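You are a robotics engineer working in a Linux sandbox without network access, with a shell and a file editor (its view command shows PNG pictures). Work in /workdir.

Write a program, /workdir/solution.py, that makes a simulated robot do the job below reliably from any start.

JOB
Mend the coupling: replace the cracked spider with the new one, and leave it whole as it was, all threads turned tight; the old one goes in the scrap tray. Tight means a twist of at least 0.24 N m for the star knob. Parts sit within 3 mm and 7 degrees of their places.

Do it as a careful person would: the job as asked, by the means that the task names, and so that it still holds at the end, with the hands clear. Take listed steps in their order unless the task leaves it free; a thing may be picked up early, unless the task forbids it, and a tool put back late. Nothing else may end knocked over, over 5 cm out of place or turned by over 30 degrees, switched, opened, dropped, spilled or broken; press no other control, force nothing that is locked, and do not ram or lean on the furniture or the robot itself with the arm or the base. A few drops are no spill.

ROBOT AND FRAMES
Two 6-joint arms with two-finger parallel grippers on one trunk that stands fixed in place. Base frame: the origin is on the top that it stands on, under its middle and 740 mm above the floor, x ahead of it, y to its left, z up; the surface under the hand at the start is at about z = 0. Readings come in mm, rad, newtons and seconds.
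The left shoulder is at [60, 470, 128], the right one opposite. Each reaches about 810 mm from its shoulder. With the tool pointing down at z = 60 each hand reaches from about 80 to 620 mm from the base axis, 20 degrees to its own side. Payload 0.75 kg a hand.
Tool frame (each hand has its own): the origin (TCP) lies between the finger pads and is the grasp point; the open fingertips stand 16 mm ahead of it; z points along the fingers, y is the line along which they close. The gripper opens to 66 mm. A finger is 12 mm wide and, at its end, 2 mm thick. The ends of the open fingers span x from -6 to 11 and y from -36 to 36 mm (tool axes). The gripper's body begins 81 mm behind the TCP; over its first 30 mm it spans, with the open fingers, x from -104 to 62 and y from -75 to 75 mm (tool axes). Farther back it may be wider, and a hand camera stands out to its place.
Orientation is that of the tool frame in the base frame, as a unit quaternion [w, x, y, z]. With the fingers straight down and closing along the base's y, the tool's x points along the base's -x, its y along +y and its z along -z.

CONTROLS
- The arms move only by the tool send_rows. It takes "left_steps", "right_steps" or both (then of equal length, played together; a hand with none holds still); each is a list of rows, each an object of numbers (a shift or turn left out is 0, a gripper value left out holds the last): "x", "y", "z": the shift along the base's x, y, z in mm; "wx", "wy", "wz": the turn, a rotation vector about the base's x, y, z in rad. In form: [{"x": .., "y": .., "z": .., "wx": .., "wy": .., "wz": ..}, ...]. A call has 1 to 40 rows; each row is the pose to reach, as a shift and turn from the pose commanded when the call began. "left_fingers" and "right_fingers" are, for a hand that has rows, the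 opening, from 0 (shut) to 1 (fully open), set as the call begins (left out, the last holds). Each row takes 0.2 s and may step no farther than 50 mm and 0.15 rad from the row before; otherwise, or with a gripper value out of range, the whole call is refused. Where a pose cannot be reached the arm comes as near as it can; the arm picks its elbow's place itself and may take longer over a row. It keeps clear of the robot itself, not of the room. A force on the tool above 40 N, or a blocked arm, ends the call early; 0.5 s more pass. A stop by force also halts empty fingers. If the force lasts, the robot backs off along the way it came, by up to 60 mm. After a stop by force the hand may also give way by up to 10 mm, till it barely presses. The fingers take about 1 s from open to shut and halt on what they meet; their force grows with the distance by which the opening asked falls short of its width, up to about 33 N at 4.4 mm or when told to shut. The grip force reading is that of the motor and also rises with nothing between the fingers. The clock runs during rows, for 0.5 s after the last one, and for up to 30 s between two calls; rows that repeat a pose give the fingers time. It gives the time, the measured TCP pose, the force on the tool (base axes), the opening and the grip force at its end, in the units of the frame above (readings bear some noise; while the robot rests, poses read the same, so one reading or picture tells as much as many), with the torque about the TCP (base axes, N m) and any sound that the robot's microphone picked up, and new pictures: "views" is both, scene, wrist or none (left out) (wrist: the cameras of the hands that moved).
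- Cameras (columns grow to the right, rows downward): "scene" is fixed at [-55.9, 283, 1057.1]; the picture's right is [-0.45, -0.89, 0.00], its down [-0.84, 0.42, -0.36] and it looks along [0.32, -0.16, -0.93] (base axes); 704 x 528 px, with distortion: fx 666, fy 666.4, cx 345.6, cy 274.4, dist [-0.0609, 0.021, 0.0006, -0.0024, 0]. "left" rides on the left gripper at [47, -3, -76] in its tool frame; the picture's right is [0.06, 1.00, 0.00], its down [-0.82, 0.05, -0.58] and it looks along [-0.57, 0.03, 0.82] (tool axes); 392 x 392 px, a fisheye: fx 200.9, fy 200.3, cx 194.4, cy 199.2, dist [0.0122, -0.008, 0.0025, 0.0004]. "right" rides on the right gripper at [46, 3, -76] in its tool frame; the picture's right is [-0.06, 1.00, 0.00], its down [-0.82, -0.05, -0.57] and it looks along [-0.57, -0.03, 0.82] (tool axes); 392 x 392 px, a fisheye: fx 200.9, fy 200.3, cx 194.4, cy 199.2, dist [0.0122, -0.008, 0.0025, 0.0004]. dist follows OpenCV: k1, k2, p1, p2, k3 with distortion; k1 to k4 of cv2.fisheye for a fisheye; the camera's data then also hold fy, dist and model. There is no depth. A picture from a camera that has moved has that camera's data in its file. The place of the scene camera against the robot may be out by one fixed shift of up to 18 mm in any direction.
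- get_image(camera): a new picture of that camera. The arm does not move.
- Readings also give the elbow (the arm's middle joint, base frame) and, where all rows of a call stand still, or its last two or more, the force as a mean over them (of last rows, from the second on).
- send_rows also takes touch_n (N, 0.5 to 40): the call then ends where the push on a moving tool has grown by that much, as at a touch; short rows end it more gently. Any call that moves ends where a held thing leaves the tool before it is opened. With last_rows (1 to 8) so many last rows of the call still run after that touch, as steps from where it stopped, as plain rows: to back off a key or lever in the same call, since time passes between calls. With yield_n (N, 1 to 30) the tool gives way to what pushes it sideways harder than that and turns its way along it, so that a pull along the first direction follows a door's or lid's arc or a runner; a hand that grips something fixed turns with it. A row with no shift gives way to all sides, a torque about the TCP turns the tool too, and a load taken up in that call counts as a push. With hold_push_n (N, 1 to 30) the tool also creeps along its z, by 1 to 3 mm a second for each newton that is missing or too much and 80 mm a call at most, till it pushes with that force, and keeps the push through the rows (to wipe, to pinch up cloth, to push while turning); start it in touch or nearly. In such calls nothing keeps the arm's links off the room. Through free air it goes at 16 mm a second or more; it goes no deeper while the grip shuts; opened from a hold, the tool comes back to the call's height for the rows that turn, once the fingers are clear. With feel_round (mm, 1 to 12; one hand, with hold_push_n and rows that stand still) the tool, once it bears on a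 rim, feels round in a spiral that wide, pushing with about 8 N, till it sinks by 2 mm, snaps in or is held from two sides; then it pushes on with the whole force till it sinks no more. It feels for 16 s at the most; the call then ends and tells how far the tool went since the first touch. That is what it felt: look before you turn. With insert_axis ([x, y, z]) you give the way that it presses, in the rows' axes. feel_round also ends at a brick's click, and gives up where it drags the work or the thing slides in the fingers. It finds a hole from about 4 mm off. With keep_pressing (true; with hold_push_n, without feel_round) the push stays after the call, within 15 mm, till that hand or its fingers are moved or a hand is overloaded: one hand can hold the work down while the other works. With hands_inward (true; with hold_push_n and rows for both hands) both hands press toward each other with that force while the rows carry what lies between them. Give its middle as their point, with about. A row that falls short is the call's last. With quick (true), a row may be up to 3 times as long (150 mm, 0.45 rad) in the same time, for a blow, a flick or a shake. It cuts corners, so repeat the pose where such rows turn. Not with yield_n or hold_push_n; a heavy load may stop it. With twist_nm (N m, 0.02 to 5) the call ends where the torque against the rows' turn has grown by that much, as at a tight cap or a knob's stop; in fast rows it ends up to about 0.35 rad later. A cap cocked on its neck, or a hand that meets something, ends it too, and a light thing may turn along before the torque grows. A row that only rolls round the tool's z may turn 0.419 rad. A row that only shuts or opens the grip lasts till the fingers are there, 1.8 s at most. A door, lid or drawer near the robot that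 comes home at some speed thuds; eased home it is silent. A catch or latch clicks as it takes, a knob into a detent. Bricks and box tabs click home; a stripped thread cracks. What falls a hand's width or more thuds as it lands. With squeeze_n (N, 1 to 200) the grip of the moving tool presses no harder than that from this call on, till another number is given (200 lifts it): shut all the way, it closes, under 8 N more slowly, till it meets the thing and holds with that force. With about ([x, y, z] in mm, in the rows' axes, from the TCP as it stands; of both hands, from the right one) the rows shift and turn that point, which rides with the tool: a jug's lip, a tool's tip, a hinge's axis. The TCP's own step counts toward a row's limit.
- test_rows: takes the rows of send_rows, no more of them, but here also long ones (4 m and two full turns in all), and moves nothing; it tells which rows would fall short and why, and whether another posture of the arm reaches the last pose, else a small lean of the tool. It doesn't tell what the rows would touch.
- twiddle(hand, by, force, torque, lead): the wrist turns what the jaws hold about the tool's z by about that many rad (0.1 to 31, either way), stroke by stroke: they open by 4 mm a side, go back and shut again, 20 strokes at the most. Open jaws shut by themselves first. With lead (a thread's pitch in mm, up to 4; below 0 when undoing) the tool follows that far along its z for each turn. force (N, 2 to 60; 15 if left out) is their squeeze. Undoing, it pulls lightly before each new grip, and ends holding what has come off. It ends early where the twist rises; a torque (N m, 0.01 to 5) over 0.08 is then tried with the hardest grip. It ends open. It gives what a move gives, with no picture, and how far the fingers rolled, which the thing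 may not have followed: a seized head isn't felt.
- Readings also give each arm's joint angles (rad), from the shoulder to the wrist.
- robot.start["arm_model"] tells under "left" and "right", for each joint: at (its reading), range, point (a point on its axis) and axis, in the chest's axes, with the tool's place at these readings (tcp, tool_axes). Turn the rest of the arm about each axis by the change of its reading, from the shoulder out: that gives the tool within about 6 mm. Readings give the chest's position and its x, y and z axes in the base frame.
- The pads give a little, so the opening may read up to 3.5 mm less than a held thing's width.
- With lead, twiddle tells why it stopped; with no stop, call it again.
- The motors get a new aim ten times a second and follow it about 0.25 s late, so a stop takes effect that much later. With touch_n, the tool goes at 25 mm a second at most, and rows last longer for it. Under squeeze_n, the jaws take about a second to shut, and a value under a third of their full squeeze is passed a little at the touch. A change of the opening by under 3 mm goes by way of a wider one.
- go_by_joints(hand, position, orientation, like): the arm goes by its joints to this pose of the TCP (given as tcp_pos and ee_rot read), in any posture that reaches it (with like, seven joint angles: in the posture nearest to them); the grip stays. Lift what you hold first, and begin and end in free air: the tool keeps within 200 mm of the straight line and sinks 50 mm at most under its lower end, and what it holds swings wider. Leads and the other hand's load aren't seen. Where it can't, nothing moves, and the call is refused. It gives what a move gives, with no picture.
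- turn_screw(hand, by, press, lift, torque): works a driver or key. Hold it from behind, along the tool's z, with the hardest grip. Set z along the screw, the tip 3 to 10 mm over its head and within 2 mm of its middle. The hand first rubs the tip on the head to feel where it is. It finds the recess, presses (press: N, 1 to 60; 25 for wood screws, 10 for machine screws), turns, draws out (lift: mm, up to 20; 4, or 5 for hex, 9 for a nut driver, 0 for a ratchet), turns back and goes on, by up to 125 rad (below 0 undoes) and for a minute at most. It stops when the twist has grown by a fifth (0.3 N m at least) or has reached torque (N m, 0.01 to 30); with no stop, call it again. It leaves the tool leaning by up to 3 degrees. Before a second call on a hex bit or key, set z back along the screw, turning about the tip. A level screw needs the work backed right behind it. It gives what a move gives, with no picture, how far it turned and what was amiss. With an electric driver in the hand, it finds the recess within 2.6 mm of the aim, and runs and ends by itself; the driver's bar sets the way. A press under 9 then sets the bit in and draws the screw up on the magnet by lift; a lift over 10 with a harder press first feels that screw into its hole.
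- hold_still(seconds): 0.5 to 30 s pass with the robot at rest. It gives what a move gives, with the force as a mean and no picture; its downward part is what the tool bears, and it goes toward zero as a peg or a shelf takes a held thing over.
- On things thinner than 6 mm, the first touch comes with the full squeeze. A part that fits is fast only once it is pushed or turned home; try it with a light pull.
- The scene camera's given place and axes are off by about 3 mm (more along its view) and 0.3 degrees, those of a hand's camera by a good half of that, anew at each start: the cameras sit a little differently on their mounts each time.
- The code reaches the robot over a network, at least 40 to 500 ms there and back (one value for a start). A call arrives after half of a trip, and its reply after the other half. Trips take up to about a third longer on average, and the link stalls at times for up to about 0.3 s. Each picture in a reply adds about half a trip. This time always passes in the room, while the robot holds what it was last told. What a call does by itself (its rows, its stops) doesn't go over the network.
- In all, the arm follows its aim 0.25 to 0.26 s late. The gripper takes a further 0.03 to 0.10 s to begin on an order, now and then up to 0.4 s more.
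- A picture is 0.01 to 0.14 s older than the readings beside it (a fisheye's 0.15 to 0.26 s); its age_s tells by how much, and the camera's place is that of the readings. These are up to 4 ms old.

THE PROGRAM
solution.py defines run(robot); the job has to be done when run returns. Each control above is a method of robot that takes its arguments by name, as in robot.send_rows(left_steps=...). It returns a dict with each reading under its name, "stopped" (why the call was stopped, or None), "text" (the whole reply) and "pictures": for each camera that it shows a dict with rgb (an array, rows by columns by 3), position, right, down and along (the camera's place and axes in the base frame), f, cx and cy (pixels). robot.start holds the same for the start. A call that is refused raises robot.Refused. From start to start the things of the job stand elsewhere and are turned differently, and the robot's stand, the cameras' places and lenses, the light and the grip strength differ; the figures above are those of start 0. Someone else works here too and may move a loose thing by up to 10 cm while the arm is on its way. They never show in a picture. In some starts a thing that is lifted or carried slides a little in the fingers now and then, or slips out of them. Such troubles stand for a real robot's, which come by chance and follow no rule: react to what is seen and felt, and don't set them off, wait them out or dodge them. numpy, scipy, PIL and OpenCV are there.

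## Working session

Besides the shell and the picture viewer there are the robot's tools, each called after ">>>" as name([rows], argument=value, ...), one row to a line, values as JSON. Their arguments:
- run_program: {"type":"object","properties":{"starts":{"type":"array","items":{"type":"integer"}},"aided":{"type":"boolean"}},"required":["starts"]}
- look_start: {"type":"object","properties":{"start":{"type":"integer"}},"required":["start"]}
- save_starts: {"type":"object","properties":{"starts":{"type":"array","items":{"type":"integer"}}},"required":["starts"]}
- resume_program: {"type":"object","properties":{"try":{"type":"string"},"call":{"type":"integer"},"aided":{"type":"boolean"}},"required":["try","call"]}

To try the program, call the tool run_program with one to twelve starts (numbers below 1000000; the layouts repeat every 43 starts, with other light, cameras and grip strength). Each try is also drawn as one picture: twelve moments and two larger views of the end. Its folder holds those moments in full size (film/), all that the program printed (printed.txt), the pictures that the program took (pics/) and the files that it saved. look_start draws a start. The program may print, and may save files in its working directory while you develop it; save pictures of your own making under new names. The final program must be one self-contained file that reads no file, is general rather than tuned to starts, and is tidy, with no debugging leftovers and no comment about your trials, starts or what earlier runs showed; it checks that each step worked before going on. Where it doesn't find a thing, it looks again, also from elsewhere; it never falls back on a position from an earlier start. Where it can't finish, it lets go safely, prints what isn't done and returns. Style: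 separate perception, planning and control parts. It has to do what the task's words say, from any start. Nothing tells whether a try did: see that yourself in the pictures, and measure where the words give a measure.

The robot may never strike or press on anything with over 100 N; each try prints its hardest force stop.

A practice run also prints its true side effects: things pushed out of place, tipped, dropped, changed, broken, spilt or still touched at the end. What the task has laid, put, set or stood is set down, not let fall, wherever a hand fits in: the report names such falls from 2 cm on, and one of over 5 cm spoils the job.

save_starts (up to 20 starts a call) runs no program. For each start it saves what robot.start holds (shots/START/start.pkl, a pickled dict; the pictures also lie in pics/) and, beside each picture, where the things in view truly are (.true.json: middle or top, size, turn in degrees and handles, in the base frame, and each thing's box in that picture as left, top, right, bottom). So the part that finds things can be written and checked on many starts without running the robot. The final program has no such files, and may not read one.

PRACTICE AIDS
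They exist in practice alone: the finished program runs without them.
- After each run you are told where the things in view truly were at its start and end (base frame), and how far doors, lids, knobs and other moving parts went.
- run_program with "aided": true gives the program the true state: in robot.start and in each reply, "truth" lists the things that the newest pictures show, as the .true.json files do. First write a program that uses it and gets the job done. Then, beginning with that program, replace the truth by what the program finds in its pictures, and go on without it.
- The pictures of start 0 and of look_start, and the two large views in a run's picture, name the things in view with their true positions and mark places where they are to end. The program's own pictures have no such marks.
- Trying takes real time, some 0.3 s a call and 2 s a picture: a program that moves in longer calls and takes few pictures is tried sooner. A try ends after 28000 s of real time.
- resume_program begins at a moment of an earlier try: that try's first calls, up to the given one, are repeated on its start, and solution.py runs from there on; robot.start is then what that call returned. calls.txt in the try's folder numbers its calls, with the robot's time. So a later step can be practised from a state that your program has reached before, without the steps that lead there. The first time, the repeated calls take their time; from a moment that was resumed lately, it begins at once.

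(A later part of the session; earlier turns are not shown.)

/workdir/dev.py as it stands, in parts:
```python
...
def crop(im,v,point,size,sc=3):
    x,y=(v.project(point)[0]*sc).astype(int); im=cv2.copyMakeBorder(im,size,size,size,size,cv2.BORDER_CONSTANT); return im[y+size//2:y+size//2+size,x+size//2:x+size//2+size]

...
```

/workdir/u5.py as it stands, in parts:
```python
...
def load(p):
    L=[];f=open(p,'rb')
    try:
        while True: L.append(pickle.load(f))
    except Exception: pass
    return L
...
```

>>> run_program(starts=[208,209,210,211,212,213,214,215,216,217,223,224])

```text
start 208: the program ran to its end; ended at 1090 s after 572 calls; force stops 0; side effects: none; picture: runs/034_start208/film.png
truly, at the start (base frame, mm): new spider middle [335.0, 262.0, 8.0], turned -180.0 degrees; upper hub middle [295.0, 0.0, 114.0], turned -90.0 degrees; bearing bridge middle [295.0, 0.0, 131.0], turned -90.0 degrees; star knob middle [295.0, 75.0, 148.0], turned -90.0 degrees; star knob middle [295.0, -75.0, 148.0], turned -90.0 degrees; cracked spider middle [295.0, 0.0, 83.0], turned -90.0 degrees; scrap tray top [395.0, -250.0, 4.0], turned -94.0 degrees; scrap tray middle [395.0, -250.0, 15.0], turned -94.0 degrees; leaflet middle [580.0, 238.0, 133.0], turned -97.0 degrees
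truly, at the end (base frame, mm): new spider middle [295.0, 0.0, 83.0], turned 90.0 degrees; upper hub middle [295.0, -1.0, 114.0], turned -90.0 degrees; bearing bridge middle [295.0, 0.0, 131.0], turned -90.0 degrees; star knob middle [295.0, 75.0, 147.0], turned 60.0 degrees; star knob middle [295.0, -75.0, 147.0], turned 57.0 degrees; cracked spider middle [396.0, -249.0, 12.0], turned -4.0 degrees; scrap tray top [395.0, -250.0, 4.0], turned -94.0 degrees; inner plate middle [355.0, -450.0, 16.0], turned -89.0 degrees; pin link middle [260.0, -555.0, 23.0], turned -93.0 degrees; inner plate middle [415.0, -450.0, 16.0], turned -92.0 degrees; plate rest middle [415.0, -450.0, 7.0], turned -90.0 degrees; inner plate middle [475.0, -450.0, 16.0], turned -89.0 degrees; pin link middle [260.0, -685.0, 23.0], turned -86.0 degrees; scrap tray middle [395.0, -250.0, 15.0], turned -94.0 degrees; bush link middle [465.0, -570.0, 14.0], turned -88.0 degrees; leaflet middle [580.0, 238.0, 133.0], turned -97.0 degrees
The coupling is mended.

start 209: the program ran to its end; ended at 1122 s after 566 calls; force stops 0; side effects: none; picture: runs/034_start209/film.png
truly, at the start (base frame, mm): new spider middle [331.0, 217.0, 8.0], turned 147.0 degrees; upper hub middle [295.0, 0.0, 114.0], turned -90.0 degrees; bearing bridge middle [295.0, 0.0, 131.0], turned -90.0 degrees; star knob middle [295.0, 75.0, 148.0], turned -90.0 degrees; star knob middle [295.0, -75.0, 148.0], turned -90.0 degrees; cracked spider middle [295.0, 0.0, 83.0], turned -90.0 degrees; scrap tray top [395.0, -250.0, 4.0], turned -94.0 degrees; scrap tray middle [395.0, -250.0, 15.0], turned -94.0 degrees; leaflet middle [531.0, 286.0, 133.0], turned -91.0 degrees
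truly, at the end (base frame, mm): new spider middle [295.0, 0.0, 83.0], turned -30.0 degrees; upper hub middle [294.0, 0.0, 114.0], turned -90.0 degrees; bearing bridge middle [294.0, 0.0, 131.0], turned -90.0 degrees; star knob middle [295.0, 75.0, 147.0], turned 123.0 degrees; star knob middle [295.0, -75.0, 147.0], turned 61.0 degrees; cracked spider middle [395.0, -250.0, 12.0], turned -164.0 degrees; scrap tray top [396.0, -249.0, 4.0], turned -94.0 degrees; inner plate middle [355.0, -450.0, 16.0], turned -89.0 degrees; pin link middle [260.0, -555.0, 23.0], turned -93.0 degrees; inner plate middle [415.0, -450.0, 16.0], turned -92.0 degrees; plate rest middle [415.0, -450.0, 7.0], turned -90.0 degrees; inner plate middle [475.0, -450.0, 16.0], turned -89.0 degrees; pin link middle [260.0, -685.0, 23.0], turned -86.0 degrees; scrap tray middle [396.0, -249.0, 15.0], turned -94.0 degrees; bush link middle [465.0, -570.0, 14.0], turned -88.0 degrees; leaflet middle [531.0, 286.0, 133.0], turned -91.0 degrees
The coupling is mended.

start 210: the program ran to its end; ended at 1055 s after 556 calls; force stops 0; side effects: none; picture: runs/034_start210/film.png
truly, at the start (base frame, mm): new spider middle [211.0, 206.0, 8.0], turned 101.0 degrees; upper hub middle [245.0, 50.0, 114.0], turned -90.0 degrees; bearing bridge middle [245.0, 50.0, 131.0], turned -90.0 degrees; star knob middle [245.0, 125.0, 148.0], turned -90.0 degrees; star knob middle [245.0, -25.0, 148.0], turned -90.0 degrees; cracked spider middle [245.0, 50.0, 83.0], turned -90.0 degrees; scrap tray top [345.0, -200.0, 4.0], turned -94.0 degrees; scrap tray middle [345.0, -200.0, 15.0], turned -94.0 degrees; leaflet middle [546.0, 199.0, 133.0], turned -94.0 degrees; inner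 plate middle [305.0, -400.0, 16.0], turned -89.0 degrees; inner plate middle [365.0, -400.0, 16.0], turned -92.0 degrees; plate rest middle [365.0, -400.0, 7.0], turned -90.0 degrees
truly, at the end (base frame, mm): new spider middle [245.0, 50.0, 83.0], turned 29.0 degrees; upper hub middle [245.0, 50.0, 114.0], turned -91.0 degrees; bearing bridge middle [245.0, 50.0, 131.0], turned -90.0 degrees; star knob middle [245.0, 125.0, 147.0], turned 119.0 degrees; star knob middle [245.0, -25.0, 147.0], turned 128.0 degrees; cracked spider middle [345.0, -201.0, 12.0], turned -4.0 degrees; scrap tray top [345.0, -200.0, 4.0], turned -94.0 degrees; inner plate middle [305.0, -400.0, 16.0], turned -89.0 degrees; pin link middle [210.0, -505.0, 23.0], turned -93.0 degrees; inner plate middle [365.0, -400.0, 16.0], turned -92.0 degrees; plate rest middle [365.0, -400.0, 7.0], turned -90.0 degrees; inner plate middle [425.0, -400.0, 16.0], turned -89.0 degrees; pin link middle [210.0, -635.0, 23.0], turned -86.0 degrees; bush link middle [415.0, -520.0, 14.0], turned -88.0 degrees; scrap tray middle [345.0, -200.0, 15.0], turned -94.0 degrees; pin cap middle [210.0, -755.0, 8.0], turned 90.0 degrees
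The coupling is mended.

start 211: the program ran to its end; ended at 1310 s after 627 calls; force stops 0; side effects: none; picture: runs/034_start211/film.png
truly, at the start (base frame, mm): new spider middle [208.0, 85.0, 8.0], turned 93.0 degrees; upper hub middle [245.0, -50.0, 114.0], turned -90.0 degrees; bearing bridge middle [245.0, -50.0, 131.0], turned -90.0 degrees; star knob middle [245.0, 25.0, 148.0], turned -90.0 degrees; star knob middle [245.0, -125.0, 148.0], turned -90.0 degrees; cracked spider middle [245.0, -50.0, 83.0], turned -90.0 degrees; scrap tray top [345.0, -300.0, 4.0], turned -94.0 degrees; scrap tray middle [345.0, -300.0, 15.0], turned -94.0 degrees; leaflet middle [515.0, 70.0, 133.0], turned -87.0 degrees; inner plate middle [305.0, -500.0, 16.0], turned -89.0 degrees; inner plate middle [365.0, -500.0, 16.0], turned -92.0 degrees; plate rest middle [365.0, -500.0, 7.0], turned -90.0 degrees; inner plate middle [425.0, -500.0, 16.0], turned -89.0 degrees
truly, at the end (base frame, mm): new spider middle [245.0, -50.0, 83.0], turned 151.0 degrees; upper hub middle [245.0, -50.0, 114.0], turned -88.0 degrees; bearing bridge middle [245.0, -50.0, 131.0], turned -90.0 degrees; star knob middle [245.0, 25.0, 147.0], turned 110.0 degrees; star knob middle [245.0, -125.0, 147.0], turned 60.0 degrees; cracked spider middle [343.0, -301.0, 12.0], turned -164.0 degrees; scrap tray top [346.0, -300.0, 4.0], turned -94.0 degrees; inner plate middle [305.0, -500.0, 16.0], turned -89.0 degrees; inner plate middle [365.0, -500.0, 16.0], turned -92.0 degrees; plate rest middle [365.0, -500.0, 7.0], turned -90.0 degrees; pin link middle [210.0, -605.0, 23.0], turned -93.0 degrees; scrap tray middle [346.0, -300.0, 15.0], turned -94.0 degrees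; inner plate middle [425.0, -500.0, 16.0], turned -89.0 degrees; bush link middle [415.0, -620.0, 14.0], turned -88.0 degrees; pin link middle [210.0, -735.0, 23.0], turned -86.0 degrees
The coupling is mended.

start 212: the program ran to its end; ended at 1063 s after 557 calls; force stops 0; side effects: none; picture: runs/034_start212/film.png
truly, at the start (base frame, mm): new spider middle [249.0, 256.0, 8.0], turned 46.0 degrees; upper hub middle [295.0, 0.0, 114.0], turned -90.0 degrees; bearing bridge middle [295.0, 0.0, 131.0], turned -90.0 degrees; star knob middle [295.0, 75.0, 148.0], turned -90.0 degrees; star knob middle [295.0, -75.0, 148.0], turned -90.0 degrees; cracked spider middle [295.0, 0.0, 83.0], turned -90.0 degrees; scrap tray top [395.0, -250.0, 4.0], turned -94.0 degrees; scrap tray middle [395.0, -250.0, 15.0], turned -94.0 degrees; leaflet middle [574.0, 64.0, 133.0], turned -106.0 degrees; inner plate middle [355.0, -450.0, 16.0], turned -89.0 degrees
truly, at the end (base frame, mm): new spider middle [295.0, 0.0, 83.0], turned -150.0 degrees; upper hub middle [295.0, 1.0, 114.0], turned -90.0 degrees; bearing bridge middle [295.0, 1.0, 131.0], turned -90.0 degrees; star knob middle [295.0, 75.0, 147.0], turned 119.0 degrees; star knob middle [295.0, -75.0, 147.0], turned 59.0 degrees; cracked spider middle [396.0, -250.0, 12.0], turned 176.0 degrees; scrap tray top [396.0, -249.0, 4.0], turned -94.0 degrees; inner plate middle [355.0, -450.0, 16.0], turned -89.0 degrees; pin link middle [260.0, -555.0, 23.0], turned -93.0 degrees; inner plate middle [415.0, -450.0, 16.0], turned -92.0 degrees; plate rest middle [415.0, -450.0, 7.0], turned -90.0 degrees; inner plate middle [475.0, -450.0, 16.0], turned -89.0 degrees; scrap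 tray middle [396.0, -249.0, 15.0], turned -94.0 degrees; pin link middle [260.0, -685.0, 23.0], turned -86.0 degrees; bush link middle [465.0, -570.0, 14.0], turned -88.0 degrees
The coupling is mended.

start 213: the program ran to its end; ended at 1273 s after 605 calls; force stops 0; side effects: none; picture: runs/034_start213/film.png
truly, at the start (base frame, mm): new spider middle [74.0, 204.0, 8.0], turned 79.0 degrees; upper hub middle [245.0, 50.0, 114.0], turned -90.0 degrees; bearing bridge middle [245.0, 50.0, 131.0], turned -90.0 degrees; star knob middle [245.0, 125.0, 148.0], turned -90.0 degrees; star knob middle [245.0, -25.0, 148.0], turned -90.0 degrees; cracked spider middle [245.0, 50.0, 83.0], turned -90.0 degrees; scrap tray top [345.0, -200.0, 4.0], turned -94.0 degrees; inner plate middle [305.0, -400.0, 16.0], turned -89.0 degrees; inner plate middle [365.0, -400.0, 16.0], turned -92.0 degrees; leaflet middle [496.0, 130.0, 133.0], turned -102.0 degrees; pin link middle [210.0, -505.0, 23.0], turned -93.0 degrees; plate rest middle [365.0, -400.0, 7.0], turned -90.0 degrees; inner plate middle [425.0, -400.0, 16.0], turned -89.0 degrees; bush link middle [415.0, -520.0, 14.0], turned -88.0 degrees; pin link middle [210.0, -635.0, 23.0], turned -86.0 degrees; bush link middle [419.0, -650.0, 14.0], turned -94.0 degrees
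truly, at the end (base frame, mm): new spider middle [245.0, 50.0, 83.0], turned 90.0 degrees; upper hub middle [245.0, 49.0, 114.0], turned -90.0 degrees; bearing bridge middle [244.0, 49.0, 131.0], turned 90.0 degrees; star knob middle [245.0, 125.0, 147.0], turned 178.0 degrees; star knob middle [245.0, -25.0, 147.0], turned 9.0 degrees; cracked spider middle [344.0, -200.0, 12.0], turned 26.0 degrees; scrap tray top [345.0, -200.0, 4.0], turned -94.0 degrees; inner plate middle [305.0, -400.0, 16.0], turned -89.0 degrees; pin link middle [210.0, -505.0, 23.0], turned -93.0 degrees; inner plate middle [365.0, -400.0, 16.0], turned -92.0 degrees; plate rest middle [365.0, -400.0, 7.0], turned -90.0 degrees; inner plate middle [425.0, -400.0, 16.0], turned -89.0 degrees; pin link middle [210.0, -635.0, 23.0], turned -86.0 degrees; bush link middle [415.0, -520.0, 14.0], turned -88.0 degrees; scrap tray middle [345.0, -200.0, 15.0], turned -94.0 degrees; bush link middle [419.0, -650.0, 14.0], turned -94.0 degrees
The coupling is mended.

start 214: the program ran to its end; ended at 1254 s after 586 calls; force stops 0; side effects: none; picture: runs/034_start214/film.png
truly, at the start (base frame, mm): new spider middle [171.0, 210.0, 8.0], turned 20.0 degrees; upper hub middle [245.0, 50.0, 114.0], turned -90.0 degrees; bearing bridge middle [245.0, 50.0, 131.0], turned -90.0 degrees; star knob middle [245.0, 125.0, 148.0], turned -90.0 degrees; star knob middle [245.0, -25.0, 148.0], turned -90.0 degrees; cracked spider middle [245.0, 50.0, 83.0], turned -90.0 degrees; scrap tray top [345.0, -200.0, 4.0], turned -94.0 degrees; scrap tray middle [345.0, -200.0, 15.0], turned -94.0 degrees; leaflet middle [553.0, 261.0, 133.0], turned -83.0 degrees; inner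 plate middle [305.0, -400.0, 16.0], turned -89.0 degrees; inner plate middle [365.0, -400.0, 16.0], turned -92.0 degrees; plate rest middle [365.0, -400.0, 7.0], turned -90.0 degrees
truly, at the end (base frame, mm): new spider middle [245.0, 50.0, 83.0], turned -90.0 degrees; upper hub middle [244.0, 50.0, 114.0], turned -90.0 degrees; bearing bridge middle [244.0, 50.0, 131.0], turned -90.0 degrees; star knob middle [245.0, 125.0, 147.0], turned 120.0 degrees; star knob middle [245.0, -25.0, 147.0], turned -114.0 degrees; cracked spider middle [344.0, -200.0, 12.0], turned -64.0 degrees; scrap tray top [345.0, -200.0, 4.0], turned -94.0 degrees; inner plate middle [305.0, -400.0, 16.0], turned -89.0 degrees; pin link middle [210.0, -505.0, 23.0], turned -93.0 degrees; inner plate middle [365.0, -400.0, 16.0], turned -92.0 degrees; plate rest middle [365.0, -400.0, 7.0], turned -90.0 degrees; inner plate middle [425.0, -400.0, 16.0], turned -89.0 degrees; bush link middle [415.0, -520.0, 14.0], turned -88.0 degrees; pin link middle [210.0, -635.0, 23.0], turned -86.0 degrees; scrap tray middle [345.0, -200.0, 15.0], turned -94.0 degrees; leaflet middle [553.0, 261.0, 133.0], turned -83.0 degrees
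The coupling is mended.

start 215: the program ran to its end; ended at 1206 s after 599 calls; force stops 0; side effects: none; picture: runs/034_start215/film.png
truly, at the start (base frame, mm): new spider middle [340.0, 231.0, 8.0], turned 11.0 degrees; upper hub middle [245.0, 50.0, 114.0], turned -90.0 degrees; bearing bridge middle [245.0, 50.0, 131.0], turned -90.0 degrees; star knob middle [245.0, 125.0, 148.0], turned -90.0 degrees; star knob middle [245.0, -25.0, 148.0], turned -90.0 degrees; cracked spider middle [245.0, 50.0, 83.0], turned -90.0 degrees; scrap tray top [345.0, -200.0, 4.0], turned -94.0 degrees; scrap tray middle [345.0, -200.0, 15.0], turned -94.0 degrees; leaflet middle [525.0, 298.0, 133.0], turned -93.0 degrees; inner plate middle [305.0, -400.0, 16.0], turned -89.0 degrees; inner plate middle [365.0, -400.0, 16.0], turned -92.0 degrees
truly, at the end (base frame, mm): new spider middle [245.0, 50.0, 83.0], turned 90.0 degrees; upper hub middle [245.0, 50.0, 114.0], turned -90.0 degrees; bearing bridge middle [245.0, 49.0, 131.0], turned -90.0 degrees; star knob middle [245.0, 125.0, 147.0], turned 120.0 degrees; star knob middle [245.0, -25.0, 147.0], turned 9.0 degrees; cracked spider middle [344.0, -199.0, 12.0], turned -4.0 degrees; scrap tray top [345.0, -200.0, 4.0], turned -94.0 degrees; inner plate middle [305.0, -400.0, 16.0], turned -89.0 degrees; pin link middle [210.0, -505.0, 23.0], turned -93.0 degrees; inner plate middle [365.0, -400.0, 16.0], turned -92.0 degrees; plate rest middle [365.0, -400.0, 7.0], turned -90.0 degrees; inner plate middle [425.0, -400.0, 16.0], turned -89.0 degrees; pin link middle [210.0, -635.0, 23.0], turned -86.0 degrees; bush link middle [415.0, -520.0, 14.0], turned -88.0 degrees; leaflet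 middle [525.0, 298.0, 133.0], turned -93.0 degrees; scrap tray middle [345.0, -200.0, 15.0], turned -94.0 degrees
The coupling is mended.

start 216: the program ran to its end; ended at 1066 s after 561 calls; force stops 0; side effects: none; picture: runs/034_start216/film.png
truly, at the start (base frame, mm): new spider middle [288.0, 248.0, 8.0], turned -93.0 degrees; upper hub middle [245.0, 50.0, 114.0], turned -90.0 degrees; bearing bridge middle [245.0, 50.0, 131.0], turned -90.0 degrees; star knob middle [245.0, 125.0, 148.0], turned -90.0 degrees; star knob middle [245.0, -25.0, 148.0], turned -90.0 degrees; cracked spider middle [245.0, 50.0, 83.0], turned -90.0 degrees; scrap tray top [345.0, -200.0, 4.0], turned -94.0 degrees; leaflet middle [500.0, 187.0, 133.0], turned -97.0 degrees; scrap tray middle [345.0, -200.0, 15.0], turned -94.0 degrees; inner plate middle [305.0, -400.0, 16.0], turned -89.0 degrees
truly, at the end (base frame, mm): new spider middle [245.0, 50.0, 83.0], turned -89.0 degrees; upper hub middle [245.0, 50.0, 114.0], turned -89.0 degrees; bearing bridge middle [244.0, 51.0, 131.0], turned -90.0 degrees; star knob middle [245.0, 125.0, 147.0], turned 57.0 degrees; star knob middle [245.0, -25.0, 147.0], turned -52.0 degrees; cracked spider middle [345.0, -199.0, 12.0], turned -4.0 degrees; scrap tray top [346.0, -199.0, 4.0], turned -94.0 degrees; inner plate middle [305.0, -400.0, 16.0], turned -89.0 degrees; pin link middle [210.0, -505.0, 23.0], turned -93.0 degrees; inner plate middle [365.0, -400.0, 16.0], turned -92.0 degrees; plate rest middle [365.0, -400.0, 7.0], turned -90.0 degrees; inner plate middle [425.0, -400.0, 16.0], turned -89.0 degrees; bush link middle [415.0, -520.0, 14.0], turned -88.0 degrees; pin link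 middle [210.0, -635.0, 23.0], turned -86.0 degrees; scrap tray middle [346.0, -199.0, 15.0], turned -94.0 degrees; leaflet middle [500.0, 187.0, 133.0], turned -97.0 degrees
The coupling is mended.

start 217: the program ran to its end; ended at 1091 s after 547 calls; force stops 0; side effects: none; picture: runs/034_start217/film.png
truly, at the start (base frame, mm): new spider middle [221.0, 182.0, 8.0], turned 168.0 degrees; upper hub middle [245.0, -50.0, 114.0], turned -90.0 degrees; bearing bridge middle [245.0, -50.0, 131.0], turned -90.0 degrees; star knob middle [245.0, 25.0, 148.0], turned -90.0 degrees; star knob middle [245.0, -125.0, 148.0], turned -90.0 degrees; cracked spider middle [245.0, -50.0, 83.0], turned -90.0 degrees; scrap tray top [223.0, -220.0, 4.0], turned 14.0 degrees; scrap tray middle [223.0, -220.0, 15.0], turned 14.0 degrees; leaflet middle [489.0, 229.0, 133.0], turned -84.0 degrees
truly, at the end (base frame, mm): new spider middle [245.0, -50.0, 83.0], turned -30.0 degrees; upper hub middle [245.0, -49.0, 114.0], turned -90.0 degrees; bearing bridge middle [244.0, -50.0, 131.0], turned -90.0 degrees; star knob middle [245.0, 25.0, 147.0], turned 113.0 degrees; star knob middle [245.0, -125.0, 147.0], turned 124.0 degrees; cracked spider middle [222.0, -220.0, 12.0], turned 114.0 degrees; scrap tray top [223.0, -220.0, 4.0], turned 14.0 degrees; inner plate middle [305.0, -500.0, 16.0], turned -89.0 degrees; inner plate middle [365.0, -500.0, 16.0], turned -92.0 degrees; plate rest middle [365.0, -500.0, 7.0], turned -90.0 degrees; pin link middle [210.0, -605.0, 23.0], turned -93.0 degrees; inner plate middle [425.0, -500.0, 16.0], turned -89.0 degrees; scrap tray middle [223.0, -220.0, 15.0], turned 14.0 degrees; bush link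 middle [415.0, -620.0, 14.0], turned -88.0 degrees; leaflet middle [489.0, 229.0, 133.0], turned -84.0 degrees; pin link middle [210.0, -735.0, 23.0], turned -86.0 degrees
The coupling is mended.

start 223: the program ran to its end; ended at 1114 s after 588 calls; force stops 0; side effects: none; picture: runs/034_start223/film.png
truly, at the start (base frame, mm): new spider middle [252.0, 289.0, 8.0], turned -92.0 degrees; upper hub middle [245.0, 50.0, 114.0], turned -90.0 degrees; bearing bridge middle [245.0, 50.0, 131.0], turned -90.0 degrees; star knob middle [245.0, 125.0, 148.0], turned -90.0 degrees; star knob middle [245.0, -25.0, 148.0], turned -90.0 degrees; cracked spider middle [245.0, 50.0, 83.0], turned -90.0 degrees; scrap tray top [345.0, -200.0, 4.0], turned -94.0 degrees; scrap tray middle [345.0, -200.0, 15.0], turned -94.0 degrees; leaflet middle [531.0, 246.0, 133.0], turned -87.0 degrees
truly, at the end (base frame, mm): new spider middle [245.0, 50.0, 83.0], turned -149.0 degrees; upper hub middle [245.0, 50.0, 114.0], turned -88.0 degrees; bearing bridge middle [245.0, 50.0, 131.0], turned -90.0 degrees; star knob middle [245.0, 125.0, 147.0], turned 121.0 degrees; star knob middle [245.0, -25.0, 147.0], turned 128.0 degrees; cracked spider middle [344.0, -202.0, 12.0], turned -4.0 degrees; scrap tray top [345.0, -200.0, 4.0], turned -94.0 degrees; inner plate middle [305.0, -400.0, 16.0], turned -89.0 degrees; pin link middle [210.0, -505.0, 23.0], turned -93.0 degrees; inner plate middle [365.0, -400.0, 16.0], turned -92.0 degrees; plate rest middle [365.0, -400.0, 7.0], turned -90.0 degrees; inner plate middle [425.0, -400.0, 16.0], turned -89.0 degrees; pin link middle [210.0, -635.0, 23.0], turned -86.0 degrees; bush link middle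 [415.0, -520.0, 14.0], turned -88.0 degrees; scrap tray middle [345.0, -200.0, 15.0], turned -94.0 degrees; bush link middle [419.0, -650.0, 14.0], turned -94.0 degrees
The coupling is mended.

start 224: the program ran to its end; ended at 1132 s after 572 calls; force stops 0; side effects: none; picture: runs/034_start224/film.png
truly, at the start (base frame, mm): new spider middle [286.0, 268.0, 8.0], turned -23.0 degrees; upper hub middle [295.0, 0.0, 114.0], turned -90.0 degrees; bearing bridge middle [295.0, 0.0, 131.0], turned -90.0 degrees; star knob middle [295.0, 75.0, 148.0], turned -90.0 degrees; star knob middle [295.0, -75.0, 148.0], turned -90.0 degrees; cracked spider middle [295.0, 0.0, 83.0], turned -90.0 degrees; scrap tray top [395.0, -250.0, 4.0], turned -94.0 degrees; scrap tray middle [395.0, -250.0, 15.0], turned -94.0 degrees; leaflet middle [543.0, 129.0, 133.0], turned -98.0 degrees
truly, at the end (base frame, mm): new spider middle [295.0, 0.0, 83.0], turned 90.0 degrees; upper hub middle [295.0, 0.0, 114.0], turned -90.0 degrees; bearing bridge middle [294.0, 0.0, 131.0], turned -90.0 degrees; star knob middle [295.0, 75.0, 147.0], turned 117.0 degrees; star knob middle [295.0, -75.0, 147.0], turned 120.0 degrees; cracked spider middle [397.0, -250.0, 12.0], turned -154.0 degrees; scrap tray top [396.0, -249.0, 4.0], turned -94.0 degrees; inner plate middle [355.0, -450.0, 16.0], turned -89.0 degrees; pin link middle [260.0, -555.0, 23.0], turned -93.0 degrees; inner plate middle [415.0, -450.0, 16.0], turned -92.0 degrees; plate rest middle [415.0, -450.0, 7.0], turned -90.0 degrees; inner plate middle [475.0, -450.0, 16.0], turned -89.0 degrees; scrap tray middle [396.0, -249.0, 15.0], turned -94.0 degrees; pin link middle [260.0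, -685.0, 23.0], turned -86.0 degrees; bush link middle [465.0, -570.0, 14.0], turned -88.0 degrees; bush link middle [469.0, -700.0, 14.0], turned -94.0 degrees
The coupling is mended.
```

```bash
cd /workdir && cmp solution.py bak/final032.py && python3 - <<'E'
import json,glob,os
for d in sorted(glob.glob('runs/03[24]_start*')):
    hi=[]
    for f in sorted(glob.glob(d+'/pics/*.json')):
        n=int(os.path.basename(f)[:3])
        if n>40 and 'scene' not in f and '.true' not in f and json.load(open(f))['position'][2]>292: hi.append(n)
    if hi: print(d,hi[:8])
E
python3 - <<'E'
from PIL import Image
im=Image.open('/workdir/runs/034_start213/film.png'); im.crop((0,600,1280,1000)).save('/tmp/end213.png')
E
```

```text
runs/032_start185 [485]
runs/032_start186 [319]
runs/032_start188 [247, 393, 513, 618]
runs/032_start191 [387]
runs/032_start193 [233, 236, 242, 249, 256, 260, 265, 272]
runs/032_start194 [441]
runs/032_start195 [425]
runs/034_start208 [447]
runs/034_start210 [435]
runs/034_start211 [416]
runs/034_start213 [381, 383]
```

View /tmp/end213.png

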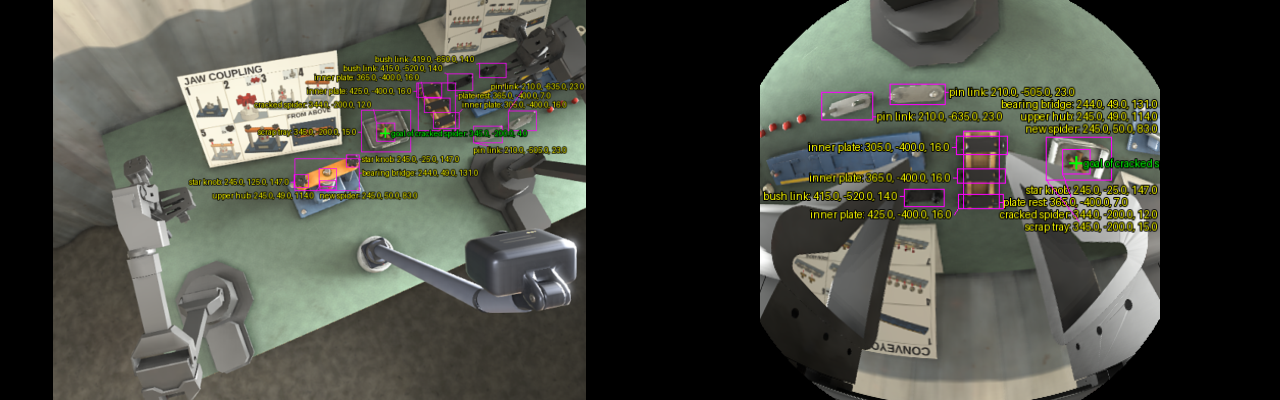

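```bash
cd /workdir && python3 - <<'E'
import glob,os
from PIL import Image, ImageDraw
rows=[('runs/034_start213',362,392),('runs/032_start188',225,256)]
S=200; ims=[]
for d,a,b in rows:
    fs=[f for f in sorted(glob.glob(d+'/pics/*.png')) if a<=int(os.path.basename(f)[:3])<=b]
    fs=fs[:16]; im=Image.new('RGB',(8*S,2*S))
    for i,f in enumerate(fs):
        p=Image.open(f).convert('RGB').resize((S,S)); ImageDraw.Draw(p).text((2,2),d[-3:]+' '+os.path.basename(f)[:3],fill='yellow'); im.paste(p,((i%8)*S,(i//8)*S))
    ims.append(im)
out=Image.new('RGB',(8*S,4*S)); [out.paste(im,(0,2*S*k)) for k,im in enumerate(ims)]; out.save('/tmp/slips.png')
E
```

```text
(no output)
```

View /tmp/slips.png

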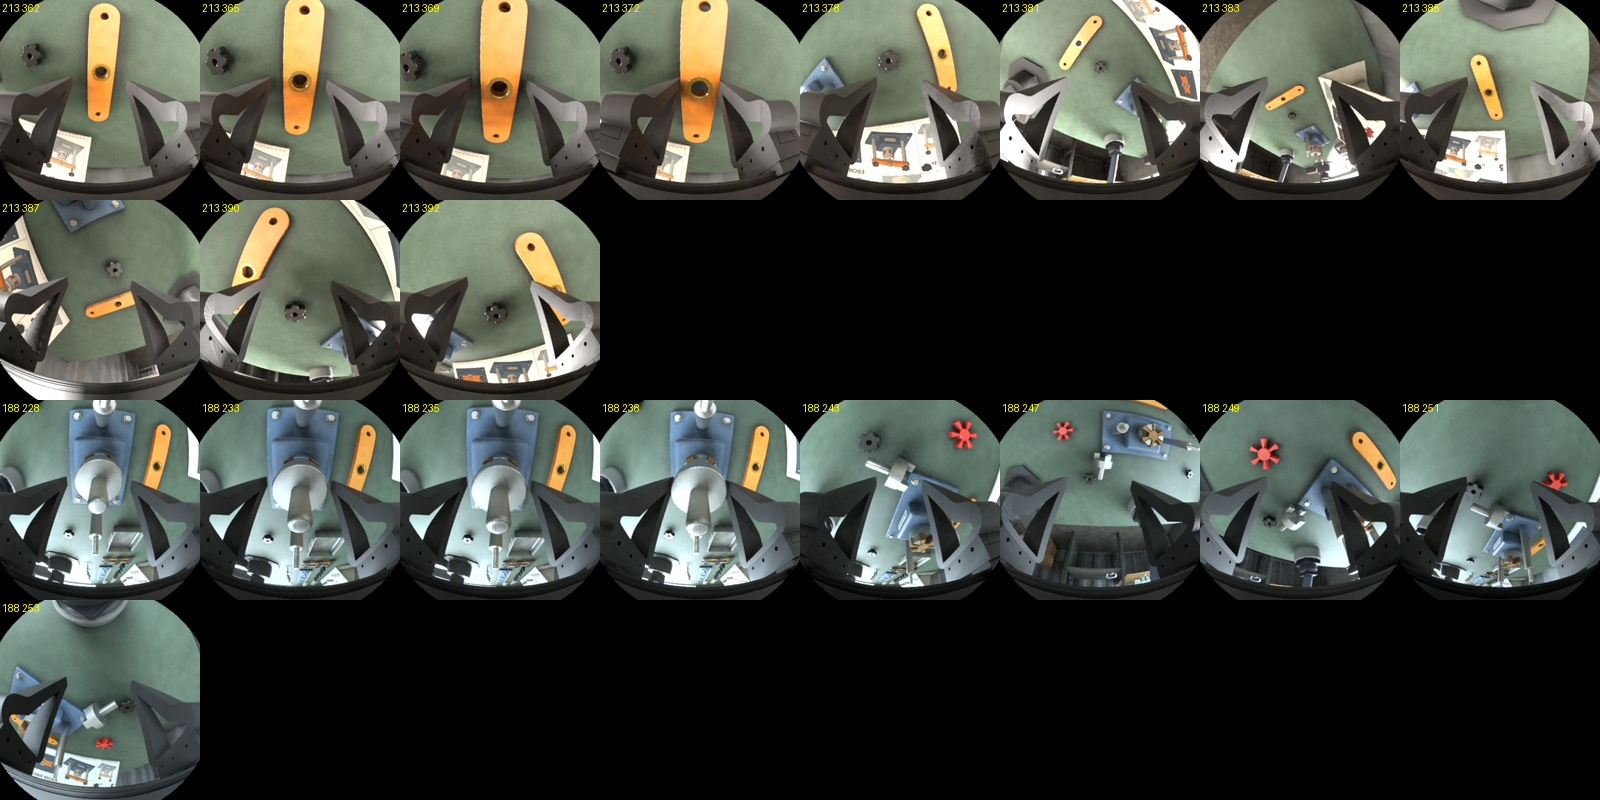

